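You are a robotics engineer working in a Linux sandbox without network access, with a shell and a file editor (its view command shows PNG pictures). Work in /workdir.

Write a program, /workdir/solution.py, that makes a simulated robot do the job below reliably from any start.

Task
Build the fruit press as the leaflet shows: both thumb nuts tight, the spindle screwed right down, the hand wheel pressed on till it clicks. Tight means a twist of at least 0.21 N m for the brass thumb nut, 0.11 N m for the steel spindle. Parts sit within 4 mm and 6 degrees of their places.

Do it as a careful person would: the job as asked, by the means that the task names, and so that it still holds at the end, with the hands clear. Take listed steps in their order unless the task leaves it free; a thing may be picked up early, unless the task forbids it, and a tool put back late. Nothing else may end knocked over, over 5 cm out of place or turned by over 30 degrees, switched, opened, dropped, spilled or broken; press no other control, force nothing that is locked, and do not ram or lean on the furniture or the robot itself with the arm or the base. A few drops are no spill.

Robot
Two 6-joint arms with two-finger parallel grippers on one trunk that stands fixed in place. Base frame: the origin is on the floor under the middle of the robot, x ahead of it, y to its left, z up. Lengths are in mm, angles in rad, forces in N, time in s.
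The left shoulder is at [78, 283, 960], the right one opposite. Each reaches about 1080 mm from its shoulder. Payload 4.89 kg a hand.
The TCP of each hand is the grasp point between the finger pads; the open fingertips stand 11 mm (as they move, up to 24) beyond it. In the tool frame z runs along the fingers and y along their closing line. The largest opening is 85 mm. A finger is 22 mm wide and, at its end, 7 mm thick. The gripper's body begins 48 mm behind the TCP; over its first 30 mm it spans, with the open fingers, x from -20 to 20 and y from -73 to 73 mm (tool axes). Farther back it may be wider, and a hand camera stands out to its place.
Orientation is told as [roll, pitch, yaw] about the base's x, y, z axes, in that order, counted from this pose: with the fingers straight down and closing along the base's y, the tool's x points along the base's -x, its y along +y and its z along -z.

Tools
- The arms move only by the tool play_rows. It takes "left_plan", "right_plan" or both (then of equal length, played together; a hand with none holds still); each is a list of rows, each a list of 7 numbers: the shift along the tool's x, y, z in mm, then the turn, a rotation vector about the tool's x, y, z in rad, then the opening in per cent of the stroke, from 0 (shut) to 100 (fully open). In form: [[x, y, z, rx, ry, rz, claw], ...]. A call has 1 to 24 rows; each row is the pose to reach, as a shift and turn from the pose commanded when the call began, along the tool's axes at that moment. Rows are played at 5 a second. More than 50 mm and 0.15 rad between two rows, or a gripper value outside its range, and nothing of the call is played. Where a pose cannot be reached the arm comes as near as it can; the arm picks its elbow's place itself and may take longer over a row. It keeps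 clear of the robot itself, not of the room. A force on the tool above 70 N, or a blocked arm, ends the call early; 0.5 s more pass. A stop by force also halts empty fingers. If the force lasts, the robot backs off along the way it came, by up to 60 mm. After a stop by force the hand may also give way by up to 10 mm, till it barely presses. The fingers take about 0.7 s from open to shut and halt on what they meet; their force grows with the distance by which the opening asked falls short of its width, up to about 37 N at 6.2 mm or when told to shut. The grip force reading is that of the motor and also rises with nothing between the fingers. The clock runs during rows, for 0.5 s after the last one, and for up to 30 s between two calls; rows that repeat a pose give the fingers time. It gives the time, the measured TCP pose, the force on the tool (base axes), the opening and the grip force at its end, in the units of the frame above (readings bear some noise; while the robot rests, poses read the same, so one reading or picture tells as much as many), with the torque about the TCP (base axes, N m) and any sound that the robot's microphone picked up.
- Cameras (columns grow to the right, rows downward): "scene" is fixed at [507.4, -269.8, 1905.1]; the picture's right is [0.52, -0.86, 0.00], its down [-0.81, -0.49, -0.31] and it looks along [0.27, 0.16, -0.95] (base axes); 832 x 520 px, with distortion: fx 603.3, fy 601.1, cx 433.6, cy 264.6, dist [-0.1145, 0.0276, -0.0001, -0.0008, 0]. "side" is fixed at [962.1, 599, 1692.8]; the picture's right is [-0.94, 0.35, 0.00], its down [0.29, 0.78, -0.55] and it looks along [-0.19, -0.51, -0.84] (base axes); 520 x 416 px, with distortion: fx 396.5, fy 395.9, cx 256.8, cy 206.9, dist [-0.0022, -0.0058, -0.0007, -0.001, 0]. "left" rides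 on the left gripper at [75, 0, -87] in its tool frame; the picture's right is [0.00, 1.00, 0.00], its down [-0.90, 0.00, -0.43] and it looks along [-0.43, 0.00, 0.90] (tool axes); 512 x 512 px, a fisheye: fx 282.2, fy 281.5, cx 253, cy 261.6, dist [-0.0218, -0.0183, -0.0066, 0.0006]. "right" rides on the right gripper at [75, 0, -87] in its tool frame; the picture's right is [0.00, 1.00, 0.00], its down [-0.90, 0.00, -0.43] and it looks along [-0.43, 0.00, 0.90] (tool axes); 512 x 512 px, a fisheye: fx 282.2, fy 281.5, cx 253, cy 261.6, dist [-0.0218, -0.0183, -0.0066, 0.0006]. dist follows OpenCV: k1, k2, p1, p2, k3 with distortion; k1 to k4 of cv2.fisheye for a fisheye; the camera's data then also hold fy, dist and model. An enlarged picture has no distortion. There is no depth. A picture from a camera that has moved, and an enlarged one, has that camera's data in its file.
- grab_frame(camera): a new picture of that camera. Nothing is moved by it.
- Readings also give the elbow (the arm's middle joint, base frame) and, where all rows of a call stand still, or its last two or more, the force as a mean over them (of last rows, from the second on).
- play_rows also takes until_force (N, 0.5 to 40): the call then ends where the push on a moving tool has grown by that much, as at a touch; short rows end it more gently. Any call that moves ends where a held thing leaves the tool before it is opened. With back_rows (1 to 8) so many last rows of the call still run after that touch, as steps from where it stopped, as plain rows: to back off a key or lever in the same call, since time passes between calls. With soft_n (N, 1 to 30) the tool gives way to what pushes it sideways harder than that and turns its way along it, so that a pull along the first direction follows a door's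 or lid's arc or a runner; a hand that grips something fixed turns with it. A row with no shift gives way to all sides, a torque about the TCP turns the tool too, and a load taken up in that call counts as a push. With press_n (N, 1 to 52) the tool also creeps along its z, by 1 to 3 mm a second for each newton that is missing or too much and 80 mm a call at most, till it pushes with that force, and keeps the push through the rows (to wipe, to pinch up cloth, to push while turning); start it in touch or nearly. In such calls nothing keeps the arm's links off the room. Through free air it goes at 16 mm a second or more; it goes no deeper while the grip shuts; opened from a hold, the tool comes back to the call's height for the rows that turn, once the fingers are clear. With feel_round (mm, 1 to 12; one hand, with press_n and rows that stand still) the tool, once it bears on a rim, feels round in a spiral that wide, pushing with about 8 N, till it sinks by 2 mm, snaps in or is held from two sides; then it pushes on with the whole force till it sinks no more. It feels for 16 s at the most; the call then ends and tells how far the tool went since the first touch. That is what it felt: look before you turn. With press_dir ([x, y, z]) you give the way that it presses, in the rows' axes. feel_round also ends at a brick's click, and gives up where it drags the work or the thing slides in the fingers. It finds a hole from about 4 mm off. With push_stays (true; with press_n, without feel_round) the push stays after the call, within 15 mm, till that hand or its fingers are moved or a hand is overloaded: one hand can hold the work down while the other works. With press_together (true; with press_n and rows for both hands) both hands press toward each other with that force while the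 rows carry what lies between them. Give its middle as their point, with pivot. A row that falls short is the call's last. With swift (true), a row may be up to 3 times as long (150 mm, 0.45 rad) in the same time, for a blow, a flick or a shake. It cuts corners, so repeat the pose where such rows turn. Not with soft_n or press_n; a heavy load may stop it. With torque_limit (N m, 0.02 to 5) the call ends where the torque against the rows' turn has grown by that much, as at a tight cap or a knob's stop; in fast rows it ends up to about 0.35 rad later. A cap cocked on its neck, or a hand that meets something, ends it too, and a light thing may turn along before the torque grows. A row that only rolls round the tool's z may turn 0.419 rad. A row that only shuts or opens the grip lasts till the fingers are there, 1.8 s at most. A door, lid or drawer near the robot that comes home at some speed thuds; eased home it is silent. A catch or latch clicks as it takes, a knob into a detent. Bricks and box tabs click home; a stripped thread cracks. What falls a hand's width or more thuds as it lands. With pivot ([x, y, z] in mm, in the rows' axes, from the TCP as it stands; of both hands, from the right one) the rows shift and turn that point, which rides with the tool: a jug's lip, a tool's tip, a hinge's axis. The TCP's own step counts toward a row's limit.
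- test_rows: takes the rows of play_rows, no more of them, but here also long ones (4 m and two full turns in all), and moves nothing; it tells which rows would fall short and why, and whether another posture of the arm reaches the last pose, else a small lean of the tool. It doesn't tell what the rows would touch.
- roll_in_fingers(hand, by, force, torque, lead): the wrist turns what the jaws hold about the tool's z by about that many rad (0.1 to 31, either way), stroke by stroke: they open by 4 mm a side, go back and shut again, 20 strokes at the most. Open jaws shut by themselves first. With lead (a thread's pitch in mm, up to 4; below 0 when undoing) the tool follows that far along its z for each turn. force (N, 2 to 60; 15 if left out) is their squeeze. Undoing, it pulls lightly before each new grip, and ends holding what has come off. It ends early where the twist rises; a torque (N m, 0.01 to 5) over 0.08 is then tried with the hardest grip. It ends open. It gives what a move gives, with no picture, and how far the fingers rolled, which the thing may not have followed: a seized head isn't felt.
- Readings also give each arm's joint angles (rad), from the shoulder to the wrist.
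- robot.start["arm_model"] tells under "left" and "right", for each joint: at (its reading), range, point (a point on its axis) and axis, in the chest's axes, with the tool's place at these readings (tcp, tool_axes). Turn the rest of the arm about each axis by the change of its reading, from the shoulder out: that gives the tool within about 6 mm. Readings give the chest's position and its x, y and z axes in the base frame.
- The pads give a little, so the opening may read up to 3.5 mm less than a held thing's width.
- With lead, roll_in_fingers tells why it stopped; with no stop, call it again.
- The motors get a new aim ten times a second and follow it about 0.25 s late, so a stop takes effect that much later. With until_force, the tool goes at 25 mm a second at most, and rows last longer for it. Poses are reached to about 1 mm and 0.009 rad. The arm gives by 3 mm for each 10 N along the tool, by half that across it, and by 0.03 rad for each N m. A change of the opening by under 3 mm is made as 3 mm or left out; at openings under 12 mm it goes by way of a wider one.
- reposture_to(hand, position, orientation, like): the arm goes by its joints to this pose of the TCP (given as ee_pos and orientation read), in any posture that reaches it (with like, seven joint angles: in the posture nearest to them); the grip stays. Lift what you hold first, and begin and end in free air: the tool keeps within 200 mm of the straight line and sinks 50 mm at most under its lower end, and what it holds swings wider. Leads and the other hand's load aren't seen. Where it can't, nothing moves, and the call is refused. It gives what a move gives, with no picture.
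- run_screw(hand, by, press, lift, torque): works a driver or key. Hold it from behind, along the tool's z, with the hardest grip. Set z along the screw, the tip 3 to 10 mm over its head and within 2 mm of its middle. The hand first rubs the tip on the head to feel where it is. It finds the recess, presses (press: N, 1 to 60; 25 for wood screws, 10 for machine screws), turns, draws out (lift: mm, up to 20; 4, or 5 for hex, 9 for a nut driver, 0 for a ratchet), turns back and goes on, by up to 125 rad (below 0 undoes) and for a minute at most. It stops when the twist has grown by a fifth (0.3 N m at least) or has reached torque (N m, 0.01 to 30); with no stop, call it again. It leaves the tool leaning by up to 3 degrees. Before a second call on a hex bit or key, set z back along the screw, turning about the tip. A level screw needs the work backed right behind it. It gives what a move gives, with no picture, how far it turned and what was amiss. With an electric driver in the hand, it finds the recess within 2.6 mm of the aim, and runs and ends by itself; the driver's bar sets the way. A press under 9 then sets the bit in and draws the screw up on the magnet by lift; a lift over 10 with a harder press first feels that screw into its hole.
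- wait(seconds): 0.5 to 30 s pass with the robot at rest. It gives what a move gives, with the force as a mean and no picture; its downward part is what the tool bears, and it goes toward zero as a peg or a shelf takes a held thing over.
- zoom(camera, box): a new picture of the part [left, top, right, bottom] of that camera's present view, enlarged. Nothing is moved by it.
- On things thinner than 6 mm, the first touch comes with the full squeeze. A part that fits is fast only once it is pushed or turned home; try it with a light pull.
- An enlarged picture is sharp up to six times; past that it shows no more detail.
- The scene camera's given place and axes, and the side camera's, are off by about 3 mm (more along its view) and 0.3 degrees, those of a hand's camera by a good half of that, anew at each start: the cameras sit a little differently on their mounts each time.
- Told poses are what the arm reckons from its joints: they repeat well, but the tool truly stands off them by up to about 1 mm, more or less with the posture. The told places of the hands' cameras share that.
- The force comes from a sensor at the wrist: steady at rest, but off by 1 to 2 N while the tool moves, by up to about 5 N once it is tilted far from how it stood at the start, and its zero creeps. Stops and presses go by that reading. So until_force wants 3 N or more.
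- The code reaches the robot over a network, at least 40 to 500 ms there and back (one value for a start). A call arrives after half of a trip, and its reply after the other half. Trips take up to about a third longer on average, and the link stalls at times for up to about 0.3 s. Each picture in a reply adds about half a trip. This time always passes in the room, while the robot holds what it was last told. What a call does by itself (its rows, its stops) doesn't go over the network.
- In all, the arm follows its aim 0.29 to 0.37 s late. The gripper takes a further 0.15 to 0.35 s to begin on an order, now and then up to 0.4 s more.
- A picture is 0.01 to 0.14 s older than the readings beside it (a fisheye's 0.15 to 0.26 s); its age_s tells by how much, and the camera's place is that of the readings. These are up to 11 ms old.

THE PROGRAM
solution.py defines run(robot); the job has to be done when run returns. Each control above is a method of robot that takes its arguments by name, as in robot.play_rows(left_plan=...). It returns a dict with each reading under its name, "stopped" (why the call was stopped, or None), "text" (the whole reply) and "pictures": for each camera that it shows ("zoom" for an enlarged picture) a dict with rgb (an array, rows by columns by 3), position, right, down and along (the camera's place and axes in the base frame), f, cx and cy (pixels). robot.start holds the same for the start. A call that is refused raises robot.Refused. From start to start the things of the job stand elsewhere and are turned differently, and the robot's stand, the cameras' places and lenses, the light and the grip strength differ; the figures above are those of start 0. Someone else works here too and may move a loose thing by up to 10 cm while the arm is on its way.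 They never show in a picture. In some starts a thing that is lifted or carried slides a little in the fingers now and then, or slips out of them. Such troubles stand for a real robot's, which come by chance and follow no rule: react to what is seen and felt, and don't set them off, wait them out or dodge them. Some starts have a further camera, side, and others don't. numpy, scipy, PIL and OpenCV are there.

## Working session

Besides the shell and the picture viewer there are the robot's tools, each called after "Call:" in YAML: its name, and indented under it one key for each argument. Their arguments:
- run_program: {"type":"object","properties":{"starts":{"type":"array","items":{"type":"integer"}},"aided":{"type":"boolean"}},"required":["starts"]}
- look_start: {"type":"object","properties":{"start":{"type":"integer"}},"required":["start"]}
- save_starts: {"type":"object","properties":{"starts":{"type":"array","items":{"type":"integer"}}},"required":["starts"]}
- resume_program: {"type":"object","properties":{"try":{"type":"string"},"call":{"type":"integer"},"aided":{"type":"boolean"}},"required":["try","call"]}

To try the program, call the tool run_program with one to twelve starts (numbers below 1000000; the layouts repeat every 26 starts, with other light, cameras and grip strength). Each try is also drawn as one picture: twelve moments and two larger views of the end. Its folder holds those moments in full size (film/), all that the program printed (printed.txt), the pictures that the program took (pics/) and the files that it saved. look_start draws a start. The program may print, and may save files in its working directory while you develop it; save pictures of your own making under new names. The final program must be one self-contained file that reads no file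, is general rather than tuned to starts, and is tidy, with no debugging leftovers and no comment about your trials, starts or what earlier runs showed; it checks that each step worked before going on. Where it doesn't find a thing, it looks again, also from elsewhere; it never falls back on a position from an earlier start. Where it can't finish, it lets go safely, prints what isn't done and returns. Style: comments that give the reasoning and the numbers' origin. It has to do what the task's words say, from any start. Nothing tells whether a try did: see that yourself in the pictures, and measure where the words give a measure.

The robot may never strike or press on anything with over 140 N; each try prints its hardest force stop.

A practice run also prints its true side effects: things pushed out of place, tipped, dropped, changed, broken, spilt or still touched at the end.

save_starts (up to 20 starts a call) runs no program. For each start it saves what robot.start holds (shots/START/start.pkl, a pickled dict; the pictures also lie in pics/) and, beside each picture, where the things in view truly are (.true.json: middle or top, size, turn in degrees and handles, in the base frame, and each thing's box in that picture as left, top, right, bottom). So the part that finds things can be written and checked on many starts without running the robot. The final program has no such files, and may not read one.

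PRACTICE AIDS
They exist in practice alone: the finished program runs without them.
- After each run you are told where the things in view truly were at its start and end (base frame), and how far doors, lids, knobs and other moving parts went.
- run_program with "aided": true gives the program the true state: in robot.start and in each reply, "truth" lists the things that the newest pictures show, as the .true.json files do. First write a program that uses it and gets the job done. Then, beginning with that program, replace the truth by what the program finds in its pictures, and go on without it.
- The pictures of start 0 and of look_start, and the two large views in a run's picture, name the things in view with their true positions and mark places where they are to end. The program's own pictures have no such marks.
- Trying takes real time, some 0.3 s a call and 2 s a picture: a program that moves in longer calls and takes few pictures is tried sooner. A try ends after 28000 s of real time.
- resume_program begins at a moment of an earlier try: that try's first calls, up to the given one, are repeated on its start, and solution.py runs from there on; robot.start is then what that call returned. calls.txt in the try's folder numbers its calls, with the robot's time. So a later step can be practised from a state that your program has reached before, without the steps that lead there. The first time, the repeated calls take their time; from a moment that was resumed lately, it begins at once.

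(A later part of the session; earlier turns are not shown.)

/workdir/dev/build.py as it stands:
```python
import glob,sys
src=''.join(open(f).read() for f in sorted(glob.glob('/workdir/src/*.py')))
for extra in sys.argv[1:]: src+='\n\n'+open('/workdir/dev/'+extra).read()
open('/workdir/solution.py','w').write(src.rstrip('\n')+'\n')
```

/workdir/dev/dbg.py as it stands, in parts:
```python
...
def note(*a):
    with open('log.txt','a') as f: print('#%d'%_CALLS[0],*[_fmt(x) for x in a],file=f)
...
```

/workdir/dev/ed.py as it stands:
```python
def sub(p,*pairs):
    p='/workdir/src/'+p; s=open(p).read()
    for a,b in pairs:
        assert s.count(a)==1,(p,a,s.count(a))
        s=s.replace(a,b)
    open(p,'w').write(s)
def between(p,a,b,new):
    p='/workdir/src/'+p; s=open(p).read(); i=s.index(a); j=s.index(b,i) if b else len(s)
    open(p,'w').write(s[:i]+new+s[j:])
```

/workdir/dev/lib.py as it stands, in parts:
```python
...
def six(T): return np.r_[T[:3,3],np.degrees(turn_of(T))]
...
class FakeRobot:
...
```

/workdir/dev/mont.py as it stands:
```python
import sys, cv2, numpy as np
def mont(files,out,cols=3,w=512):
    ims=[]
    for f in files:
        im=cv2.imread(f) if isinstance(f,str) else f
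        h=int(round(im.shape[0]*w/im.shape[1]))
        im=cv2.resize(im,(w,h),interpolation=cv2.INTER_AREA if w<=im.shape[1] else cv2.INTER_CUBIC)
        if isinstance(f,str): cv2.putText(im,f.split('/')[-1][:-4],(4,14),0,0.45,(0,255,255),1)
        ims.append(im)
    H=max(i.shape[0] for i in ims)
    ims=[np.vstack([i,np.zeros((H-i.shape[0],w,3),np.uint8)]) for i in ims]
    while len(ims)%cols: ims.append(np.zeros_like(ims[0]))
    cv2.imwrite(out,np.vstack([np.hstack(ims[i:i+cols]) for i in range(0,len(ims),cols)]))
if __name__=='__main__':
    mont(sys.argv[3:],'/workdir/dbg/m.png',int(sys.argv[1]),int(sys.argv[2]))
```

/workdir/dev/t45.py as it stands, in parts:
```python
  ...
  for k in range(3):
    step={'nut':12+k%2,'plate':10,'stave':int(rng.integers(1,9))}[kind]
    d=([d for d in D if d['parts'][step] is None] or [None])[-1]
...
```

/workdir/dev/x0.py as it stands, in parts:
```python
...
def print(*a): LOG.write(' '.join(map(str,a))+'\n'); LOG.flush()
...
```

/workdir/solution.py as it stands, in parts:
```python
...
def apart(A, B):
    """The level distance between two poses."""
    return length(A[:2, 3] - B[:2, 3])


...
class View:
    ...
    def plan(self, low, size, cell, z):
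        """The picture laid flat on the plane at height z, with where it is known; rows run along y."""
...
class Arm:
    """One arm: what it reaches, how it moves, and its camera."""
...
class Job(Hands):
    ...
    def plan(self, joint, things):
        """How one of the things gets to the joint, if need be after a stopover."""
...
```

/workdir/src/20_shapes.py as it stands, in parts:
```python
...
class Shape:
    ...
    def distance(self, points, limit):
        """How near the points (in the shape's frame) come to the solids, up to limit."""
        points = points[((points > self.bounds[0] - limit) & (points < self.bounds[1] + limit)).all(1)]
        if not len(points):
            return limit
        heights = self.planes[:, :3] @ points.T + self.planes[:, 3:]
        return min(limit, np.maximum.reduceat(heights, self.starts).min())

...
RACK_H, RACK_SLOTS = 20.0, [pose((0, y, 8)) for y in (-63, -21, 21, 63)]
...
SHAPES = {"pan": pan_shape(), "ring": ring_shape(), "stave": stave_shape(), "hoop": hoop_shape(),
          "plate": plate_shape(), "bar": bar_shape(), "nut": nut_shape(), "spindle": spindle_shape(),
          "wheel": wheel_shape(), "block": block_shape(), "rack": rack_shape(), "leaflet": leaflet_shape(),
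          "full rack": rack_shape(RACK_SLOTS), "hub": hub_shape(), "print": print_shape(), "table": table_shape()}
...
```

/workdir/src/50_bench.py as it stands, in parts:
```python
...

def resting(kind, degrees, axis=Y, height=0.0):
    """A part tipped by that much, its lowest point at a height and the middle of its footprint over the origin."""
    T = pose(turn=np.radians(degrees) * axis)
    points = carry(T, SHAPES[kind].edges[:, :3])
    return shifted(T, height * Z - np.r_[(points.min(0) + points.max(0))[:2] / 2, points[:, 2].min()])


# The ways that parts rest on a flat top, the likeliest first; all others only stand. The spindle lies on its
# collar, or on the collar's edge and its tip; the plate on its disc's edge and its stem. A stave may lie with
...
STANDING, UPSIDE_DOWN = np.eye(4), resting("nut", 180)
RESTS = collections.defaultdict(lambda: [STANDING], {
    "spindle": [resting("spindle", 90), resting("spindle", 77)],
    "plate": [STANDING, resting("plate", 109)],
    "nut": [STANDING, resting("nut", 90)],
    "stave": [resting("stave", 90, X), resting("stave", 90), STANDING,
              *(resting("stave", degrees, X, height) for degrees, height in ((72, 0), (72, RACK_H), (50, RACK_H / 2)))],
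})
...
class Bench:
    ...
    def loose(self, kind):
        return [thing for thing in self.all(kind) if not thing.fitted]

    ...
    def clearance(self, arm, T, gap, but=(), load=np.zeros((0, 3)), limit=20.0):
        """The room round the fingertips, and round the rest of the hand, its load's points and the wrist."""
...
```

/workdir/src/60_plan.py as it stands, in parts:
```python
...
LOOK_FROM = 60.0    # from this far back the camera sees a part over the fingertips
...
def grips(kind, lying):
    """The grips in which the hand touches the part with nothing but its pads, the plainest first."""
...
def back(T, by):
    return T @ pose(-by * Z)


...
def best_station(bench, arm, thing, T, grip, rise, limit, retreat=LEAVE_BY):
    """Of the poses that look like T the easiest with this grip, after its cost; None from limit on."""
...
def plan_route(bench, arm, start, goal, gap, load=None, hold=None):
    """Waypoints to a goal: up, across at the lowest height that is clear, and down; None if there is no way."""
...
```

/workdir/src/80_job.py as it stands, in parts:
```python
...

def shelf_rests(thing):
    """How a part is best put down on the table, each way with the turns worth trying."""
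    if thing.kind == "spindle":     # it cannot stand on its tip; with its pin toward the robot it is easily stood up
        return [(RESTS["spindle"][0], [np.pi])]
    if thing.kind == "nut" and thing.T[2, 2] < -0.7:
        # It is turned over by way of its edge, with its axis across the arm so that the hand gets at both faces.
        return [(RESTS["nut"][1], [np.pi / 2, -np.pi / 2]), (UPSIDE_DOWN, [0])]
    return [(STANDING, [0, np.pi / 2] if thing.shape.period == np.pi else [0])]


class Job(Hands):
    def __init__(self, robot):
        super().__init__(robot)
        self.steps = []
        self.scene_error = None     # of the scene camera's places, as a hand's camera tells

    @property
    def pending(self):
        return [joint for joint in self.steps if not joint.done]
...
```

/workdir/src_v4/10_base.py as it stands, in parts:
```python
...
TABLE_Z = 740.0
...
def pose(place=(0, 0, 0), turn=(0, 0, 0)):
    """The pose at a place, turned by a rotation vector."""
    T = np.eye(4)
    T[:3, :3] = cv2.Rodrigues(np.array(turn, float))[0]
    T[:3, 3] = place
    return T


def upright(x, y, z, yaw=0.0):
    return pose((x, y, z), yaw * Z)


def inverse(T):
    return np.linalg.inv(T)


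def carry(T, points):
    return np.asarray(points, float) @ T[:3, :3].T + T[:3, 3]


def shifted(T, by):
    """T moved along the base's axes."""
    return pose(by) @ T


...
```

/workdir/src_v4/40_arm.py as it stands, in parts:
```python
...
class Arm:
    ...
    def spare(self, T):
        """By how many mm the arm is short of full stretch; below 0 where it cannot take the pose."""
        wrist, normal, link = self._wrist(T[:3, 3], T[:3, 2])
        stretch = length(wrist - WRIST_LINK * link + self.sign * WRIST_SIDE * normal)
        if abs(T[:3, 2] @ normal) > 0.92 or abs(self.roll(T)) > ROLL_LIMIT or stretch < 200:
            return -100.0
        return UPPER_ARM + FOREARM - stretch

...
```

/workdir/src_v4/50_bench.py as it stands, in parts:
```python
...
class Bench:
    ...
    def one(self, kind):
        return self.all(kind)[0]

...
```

```bash
cd /workdir && cat > dev/t46.py <<'E'
exec(open('/workdir/dev/lib.py').read())
for run,s,step,p in ((25,60,12,(678,-103)),(25,86,12,(660,-122)),(25,60,13,(731,-68))):
    calls=sorted(int(f.split('bench')[1][:-4]) for f in glob.glob(f'/workdir/runs/{run:03d}_start{s}/bench*.pkl'))
    ns=dict(globals()); exec(open('/workdir/dev/dbg.py').read(),ns)
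    D=[pickle.load(open(f'/workdir/runs/{run:03d}_start{s}/bench{c}.pkl','rb')) for c in calls]
    d=[d for d in D if d['parts'][step] is None][-1]
    job=Job(FakeRobot(s%26)); ns['load_bench'](job,d); b=job.bench; pan=b.one('pan'); print(six(pan.T))
    sp=b.loose('nut')[0]; sp.T=upright(*p,TABLE_Z)@UPSIDE_DOWN
    P=carry(sp.T,sp.shape.skin); print([(t.kind,round(t.shape.distance(carry(inverse(t.T),P),40))) for t in b.things if t is not sp and t.shape.distance(carry(inverse(t.T),P),40)<40])
    for g in grips('nut',True):
        for arm in job.arms:
            c,st=best_station(b,arm,sp,sp.T,g,12,40,LOOK_FROM)
            if st is not None:
                take=st@g.pose
                print(g.lean,arm.side,c,six(take),[bool(plan_route(b,arm,*leg)) for leg in ((arm.parking,back(take,60),39),(shifted(take,12*Z),arm.parking,29,sp,inverse(g.pose)))])
                print([np.round(b.clearance(arm,shifted(take,z*Z),29,[sp])).tolist() for z in range(0,260,20)],[round(arm.spare(shifted(take,z*Z))) for z in range(0,260,40)])
E
python3 dev/t46.py
```

```text
[ 814.35 -141.15  740.     -0.     -0.   -100.24]
[('pan', 19)]
-1.0471975511965976 right 1.0453247046395373 [668.24 -93.24 763.47 128.75 -53.33  74.33] [True, False]
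[[2.0, 15.0], [4.0, 19.0], [7.0, 20.0], [15.0, 20.0], [20.0, 20.0], [20.0, 20.0], [20.0, 20.0], [20.0, 20.0], [20.0, 20.0], [20.0, 20.0], [20.0, 20.0], [20.0, 20.0], [20.0, 20.0]] [254, 260, 263, 264, 261, 256, 248]
0.0 left 3.4156043350238763 [ 678.   -103.    765.89   68.88  166.3     0.  ] [True, False]
[[2.0, 3.0], [5.0, 5.0], [5.0, 20.0], [15.0, 20.0], [20.0, 20.0], [20.0, 20.0], [20.0, 20.0], [20.0, 20.0], [20.0, 20.0], [20.0, 20.0], [20.0, 20.0], [20.0, 20.0], [20.0, 20.0]] [116, 112, 106, 98, 87, 75, 61]
0.0 right 3.621617666699897 [ 678.   -103.    765.89   68.88  166.3     0.  ] [True, False]
[[2.0, 3.0], [5.0, 5.0], [5.0, 20.0], [15.0, 20.0], [20.0, 20.0], [20.0, 20.0], [20.0, 20.0], [20.0, 20.0], [20.0, 20.0], [20.0, 20.0], [20.0, 20.0], [20.0, 20.0], [20.0, 20.0]] [232, 228, 220, 211, 198, 184, 167]
[ 800.61 -134.32  740.     -0.     -0.    -90.3 ]
[('pan', 19)]
-1.0471975511965976 left 2.143470287936947 [ 646.19 -122.    763.47 -155.88   -0.    -90.  ] [True, False]
[[2.0, 9.0], [2.0, 20.0], [8.0, 20.0], [15.0, 20.0], [20.0, 20.0], [20.0, 20.0], [20.0, 20.0], [20.0, 20.0], [20.0, 20.0], [20.0, 20.0], [20.0, 20.0], [20.0, 20.0], [20.0, 20.0]] [212, 221, 227, 231, 232, 230, 226]
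-1.0471975511965976 right 1.1606353481971796 [ 648.04 -115.1   763.47  139.3   -37.33   80.43] [True, False]
[[2.0, 15.0], [4.0, 19.0], [7.0, 20.0], [15.0, 20.0], [20.0, 20.0], [20.0, 20.0], [20.0, 20.0], [20.0, 20.0], [20.0, 20.0], [20.0, 20.0], [20.0, 20.0], [20.0, 20.0], [20.0, 20.0]] [313, 323, 329, 332, 332, 328, 322]
0.0 left 3.5974684397577823 [ 660.   -122.    765.89   46.59  173.87    0.  ] [True, False]
[[2.0, 3.0], [5.0, 5.0], [5.0, 20.0], [15.0, 20.0], [20.0, 20.0], [20.0, 20.0], [20.0, 20.0], [20.0, 20.0], [20.0, 20.0], [20.0, 20.0], [20.0, 20.0], [20.0, 20.0], [20.0, 20.0]] [117, 113, 107, 99, 88, 76, 62]
0.0 right 3.7799531194013607 [ 660.   -122.    765.89   46.59  173.87    0.  ] [True, False]
[[2.0, 3.0], [5.0, 5.0], [5.0, 20.0], [15.0, 20.0], [20.0, 20.0], [20.0, 20.0], [20.0, 20.0], [20.0, 20.0], [20.0, 20.0], [20.0, 20.0], [20.0, 20.0], [20.0, 20.0], [20.0, 20.0]] [257, 253, 245, 235, 222, 207, 189]
[ 814.02 -141.22  740.     -0.     -0.   -100.24]
[('pan', 3), ('stave', 32), ('stave', 39), ('ring', 27)]
```

```bash
cd /workdir && A="25:60 25:67 25:71 25:81 25:84 25:85 25:86 25:87 25:92 25:93"; (timeout 570 python3 dev/t45.py plate 1 $A > /tmp/a.txt 2>&1 &  timeout 570 python3 dev/t45.py stave 2 $A > /tmp/b.txt 2>&1; wait); cat /tmp/a.txt /tmp/b.txt | sed -e 's/w18//g' -e 's/PUT//g' -e 's/\. /,/g'
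```

```text
60 10 [ 691,-278.] -89 [691, 10.] t0-r72c9 r0 9s
60 10 [ 674,-204.] 101 FAIL no hand can get at the plate 10s
60 10 [ 707,-289.] -71 [691, 10.] t0-r72c13 r0 9s
67 10 [ 931,-433.] -50 FAIL no hand can get at the plate 13s
67 10 [ 832,-484.] 3 FAIL no hand can get at the plate 16s
67 10 [ 883,-437.] -38 FAIL no hand can get at the plate 15s
71 10 [ 705,-279.] -118 FAIL no hand can get at the plate 14s
71 10 [ 720,-293.] -61 FAIL no hand can get at the plate 15s
71 10 [ 721,-285.] 135 r45c6 4s
81 10 [ 650,-217.] 152 [ 641,-230.] t0-r-60c6 r0 8s
81 10 [ 691,-179.] -75 FAIL no hand can get at the plate 17s
81 10 [ 666,-192.] 77 FAIL no hand can get at the plate 15s
84 10 [ 700,-311.] -55 [639,-40.] t0-r72c9 r0 8s
84 10 [ 736,-337.] 141 [639,-40.] t0-l-60c5 r0 7s
84 10 [ 764,-335.] -9 FAIL no hand can get at the plate 9s
85 10 [ 755,-296.] -1 FAIL no hand can get at the plate 13s
85 10 [ 782,-320.] -70 [643,243.] t0-r60c6 l15 9s
85 10 [ 726,-244.] 140 FAIL no hand can get at the plate 14s
86 10 [ 736,-282.] 30 FAIL no hand can get at the plate 11s
86 10 [ 686,-276.] -133 r45c6 4s
86 10 [ 701,-274.] -13 FAIL no hand can get at the plate 9s
87 10 [ 749,-223.] -88 FAIL no hand can get at the plate 18s
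87 10 [ 676,-250.] -153 l45c7 3s
87 10 [ 712,-241.] 19 FAIL no hand can get at the plate 11s
92 10 [ 830,-164.] 17 FAIL no hand can get at the plate 17s
92 10 [ 795,-175.] -153 l45c10 5s
92 10 [ 778,-200.] -70 FAIL no hand can get at the plate 14s
93 10 [ 880,-421.] 71 FAIL no hand can get at the plate 10s
93 10 [ 811,-497.] 172 [ 740,-221.] t0-r-60c5 r0 5s
93 10 [ 866,-403.] 100 FAIL no hand can get at the plate 10s
60 7 [750,148.] 91 l45w30c5 6s
60 4 [876,169.] 74 HOLE-l45w8 r15w8 13s
60 1 [808,-11.] 37 FAIL no hand can get at the stave 69s
67 7 [833, 93.] 173 FAIL no hand can get at the stave 63s
67 5 [832,104.] -168 FAIL no hand can get at the stave 55s
67 8 [833, 98.] 7 FAIL no hand can get at the stave 51s
71 7 [698, 77.] 103 HOLE-l60w8c7 l0w8 14s
71 5 [855,257.] 64 l60w8c6 4s
71 3 [843,102.] -24 FAIL no hand can get at the stave 46s
81 7 [833,333.] 150 HOLE-l72w8c11 l0w8 4s
81 4 [919,384.] -64 HOLE-l30w8 l15w8 4s
81 6 [705,318.] -97 l30w8 1s
84 3 [847, 11.] -74 [659,-20.] t180-l125w8c24 r0w8 9s
84 8 [825,181.] -128 HOLE-l60w8c6 r0w8 3s
84 8 [765,226.] 138 [621,200.] t0-l72w30c9 r0w8 8s
85 3 [911, 99.] 103 l30w8c6 5s
85 2 [907, 69.] -70 FAIL no hand can get at the stave 20s
85 3 [926, 25.] 144 [763, 63.] t0-l-60w8c8 r0w8 5s
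86 3 [899, 27.] -5 HOLE-l-45w8 l30w8 7s
86 6 [911,244.] 13 [651,192.] t0-l-72w8c8 r0w8 14s
86 8 [786,273.] -50 l30w8 1s
87 2 [993,182.] -150 FAIL no hand can get at the stave 18s
87 8 [803,360.] -172 l-45w30 1s
87 3 [994,263.] -112 FAIL no hand can get at the stave 21s
92 6 [731,112.] 2 l-45w8 2s
92 1 [926,349.] 180 [671,189.] t180-l125w30c22 l0w30 6s
92 8 [732,137.] 65 HOLE-l45w8 l0w8 3s
93 1 [1000, 386.] -4 [ 720,-221.] t180-l125w8c24 r0w30 5s
93 4 [866,265.] -87 HOLE-l60w8c7 l15w8 3s
93 1 [1014, 362.] -69 l-45w30c6 2s
```

```bash
cd /workdir && python3 - <<'E'
exec(open('dev/ed.py').read())
between('80_job.py','def shelf_rests(','class Job(Hands):','''def shelf_rests(thing):
    """The ways to put a part down on the table, best first, each with the turns worth trying."""
    if thing.kind == "nut" and thing.T[2, 2] < -0.7:
        # It is turned over by way of its edge, with its axis across the arm so that the hand gets at both faces.
        return [(RESTS["nut"][1], [np.pi / 2, -np.pi / 2]), (UPSIDE_DOWN, [0])]
    # A part that cannot be stood up from where it lies is laid with its top toward the robot, from where it can.
    standing = [(STANDING, [0, np.pi / 2] if thing.shape.period == np.pi else [0])] if thing.kind != "spindle" else []
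    return standing + [(rest, [np.pi]) for rest in RESTS[thing.kind][:2] if rest is not STANDING and (thing.fallen or not standing)]


''')
between('50_bench.py','def resting(','# The ways that parts rest','''def resting(kind, degrees, spin=0.0, height=0.0):
    """A part spun about its axis and tipped toward x, its lowest point at a height over the origin."""
    T = pose(turn=np.radians(degrees) * Y) @ pose(turn=spin * Z)
    points = carry(T, SHAPES[kind].edges[:, :3])
    return shifted(T, height * Z - np.r_[(points.min(0) + points.max(0))[:2] / 2, points[:, 2].min()])


''')
sub('50_bench.py',('''[resting("stave", 90, X), resting("stave", 90), STANDING,
              *(resting("stave", degrees, X, height) for degrees, height in ((72, 0), (72, RACK_H), (50, RACK_H / 2)))],''',
'''[resting("stave", 90, np.pi / 2), resting("stave", 90), STANDING, resting("stave", 72, np.pi / 2),
              resting("stave", 72, np.pi / 2, RACK_H), resting("stave", 50, np.pi / 2, RACK_H / 2)],'''))
E
A="25:60 25:67 25:71 25:81 25:84 25:85 25:86 25:87 25:92 25:93"; sed -i "s/step={'nut':12+k%2,'plate':10,'stave':int(rng.integers(1,9))}/step={'nut':12+k%2,'plate':10,'stave':8}/" dev/t45.py;  (timeout 570 python3 dev/t45.py plate 1 $A > /tmp/a.txt 2>&1 &  timeout 570 python3 dev/t45.py stave 2 $A > /tmp/b.txt 2>&1; wait); cat /tmp/a.txt /tmp/b.txt | sed -e 's/w18//g' -e 's/PUT//g' -e 's/\. /,/g'
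```

```text
60 10 [ 691,-278.] -89 [691, 10.] t0-r72c9 r0 6s
60 10 [ 708,-288.] 29 [706, 30.] t109-r125c21 [691, 10.] t0-l-60c5 r0 13s
60 10 [ 693,-275.] -128 r45c6 3s
67 10 [ 858,-481.] -118 r45c6 5s
67 10 [ 848,-403.] 76 [ 739,-219.] t0-r72c8 r0 6s
67 10 [ 934,-444.] 59 [ 934,-179.] t109-r-108c17 [ 739,-219.] t0-r-72c10 r0 15s
71 10 [ 679,-261.] -111 [ 640,-228.] t0-r-72c11 r0 5s
71 10 [ 706,-277.] 94 [ 655,-268.] t109-r-90c15 [ 640,-228.] t0-r-60c5 r0 25s
71 10 [ 696,-275.] -132 [ 640,-228.] t0-r-60c6 r0 8s
81 10 [ 673,-212.] -10 [836,150.] t109-r90c17 [641, 90.] t0-l-72c9 r0 23s
81 10 [ 635,-216.] 130 FAIL no hand can get at the plate 15s
81 10 [ 671,-181.] 94 [ 641,-230.] t0-r72c10 r0 10s
84 10 [ 724,-311.] -93 [639,-40.] t0-r72c8 r0 9s
84 10 [ 730,-336.] 139 [639,-40.] t0-l-60c5 r0 7s
84 10 [ 736,-319.] 78 [ 652,-320.] t109-r-125c21 [639,-40.] t0-r-60c5 r0 26s
85 10 [ 807,-288.] 22 [658,323.] t109-r90c14 [643,243.] t0-l-60c5 l15 23s
85 10 [ 793,-267.] 122 FAIL no hand can get at the plate 19s
85 10 [ 748,-269.] 122 [ 737,-277.] t109-r-125c23 [643,243.] t0-l-60c5 l15 17s
86 10 [ 701,-274.] -13 FAIL no hand can get at the plate 15s
86 10 [ 714,-267.] 50 FAIL no hand can get at the plate 19s
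86 10 [ 731,-274.] 21 FAIL no hand can get at the plate 13s
87 10 [ 715,-240.] 25 [657, 78.] t109-r108c17 [642, 38.] t0-l-60c5 r0 18s
87 10 [ 699,-248.] -80 [657, 78.] t109-r-108c17 [642, 38.] t0-l-60c5 r0 23s
87 10 [ 767,-230.] 109 [657, 78.] t109-r-125c27 [642, 38.] t0-l-60c5 r0 30s
92 10 [ 788,-144.] 135 FAIL no hand can get at the plate 22s
92 10 [ 768,-191.] -60 [ 804,-171.] t109-r-90c15 [ 769,-191.] t0-r-60c5 r0 23s
92 10 [ 849,-160.] -68 [ 769,-191.] t0-r60c7 r0 9s
93 10 [ 859,-497.] 159 [ 740,-221.] t0-r-60c5 r0 7s
93 10 [ 865,-446.] -165 [ 740,-221.] t0-r-60c6 r0 7s
93 10 [ 848,-479.] -12 FAIL no hand can get at the plate 13s
60 8 [782,269.] -158 HOLE-l60w8c7 l15w8 10s
60 8 [888,218.] 36 [711, 10.] t90-l-90w30c12 r-45w30 59s
60 8 [760,288.] -78 l-45w30 8s
67 8 [815,140.] -90 HOLE-l60w8c7 l15w8 23s
67 8 [704,114.] 90 FAIL no hand can get at the stave 108s
67 8 [833, 98.] 7 FAIL no hand can get at the stave 76s
71 8 [697,282.] 168 l-45w30 6s
71 8 [815,227.] -102 l-45w30 6s
71 8 [793,252.] 134 l30w8 3s
81 8 [734,398.] -1 HOLE-l-45w8 l15w8 13s
81 8 [836,299.] 64 HOLE-l60w8c5 l15w8 13s
81 8 [738,376.] 170 HOLE-l-45w8 l15w8 16s
84 8 [812,161.] -75 HOLE-l30w30 r0w8 7s
84 8 [737,206.] -115 l30w8 3s
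84 8 [787,204.] -38 HOLE-l-45w30 r0w8 8s
85 8 [686, -3.] -113 FAIL no hand can get at the stave 87s
85 8 [721, 46.] -113 l30w8 1s
85 8 [747, 60.] 103 l45w8 2s
86 8 [883,248.] -148 r-45w30 1s
86 8 [868,238.] -128 HOLE-l72w8c9 l30w8 5s
86 8 [853,239.] -31 l30w8 1s
87 8 [848,309.] 54 l45w30c5 2s
87 8 [817,292.] 101 l30w8 1s
87 8 [720,352.] -148 l30w8 1s
92 8 [894, 98.] 1 FAIL no hand can get at the stave 36s
92 8 [836,118.] 2 [711,169.] t90-l90w8c14 r30w8 36s
92 8 [768,173.] 86 [651,210.] t180-l125w8c21 l0w8 11s
```

```bash
cd /workdir && cat > dev/x7.py <<'E'
# dev only: fault injection, the fingers open in mid-carry
_run=run
def run(robot):
    rng=np.random.default_rng(int(abs(robot.start['right_ee_pos'][0]*1000+robot.start['left_ee_pos'][1]*77)))
    plain=Arm.rows; take=Job.take; fit_=Job.fit
    drops={int(k):int(rng.integers(4,7)) for k in rng.choice(np.arange(1,9),3,replace=False)}
    drops.update({10:int(rng.integers(2,6)),12:int(rng.integers(3,6)),13:int(rng.integers(3,6))})
    def rows(self,poses):
        R=plain(self,poses); k=getattr(self,'drop',None)
        if k is not None:
            for r in R[max(k,0):]: r[6]=(self.width+8)/0.85
            self.drop=k-len(R) if k>len(R)-4 else None
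        return R
    def fit2(self,joint):
        self.now=self.steps.index(joint) if False else [j is joint for j in self.steps].index(True); fit_(self,joint)
    def take2(self,plan):
        take(self,plan)
        k=getattr(self,'now',None)
        if k in drops and apart(plan.goal,self.bench.one('pan').T)<100:
            plan.arm.drop=drops.pop(k); note('INJECT',plan.thing.kind,plan.arm.drop)
    Arm.rows=rows; Job.take=take2; Job.fit=fit2
    _run(robot)
E
python3 dev/build.py dbg.py x7.py && python3 -c "import ast;ast.parse(open('solution.py').read())"
```

```text
(no output)
```

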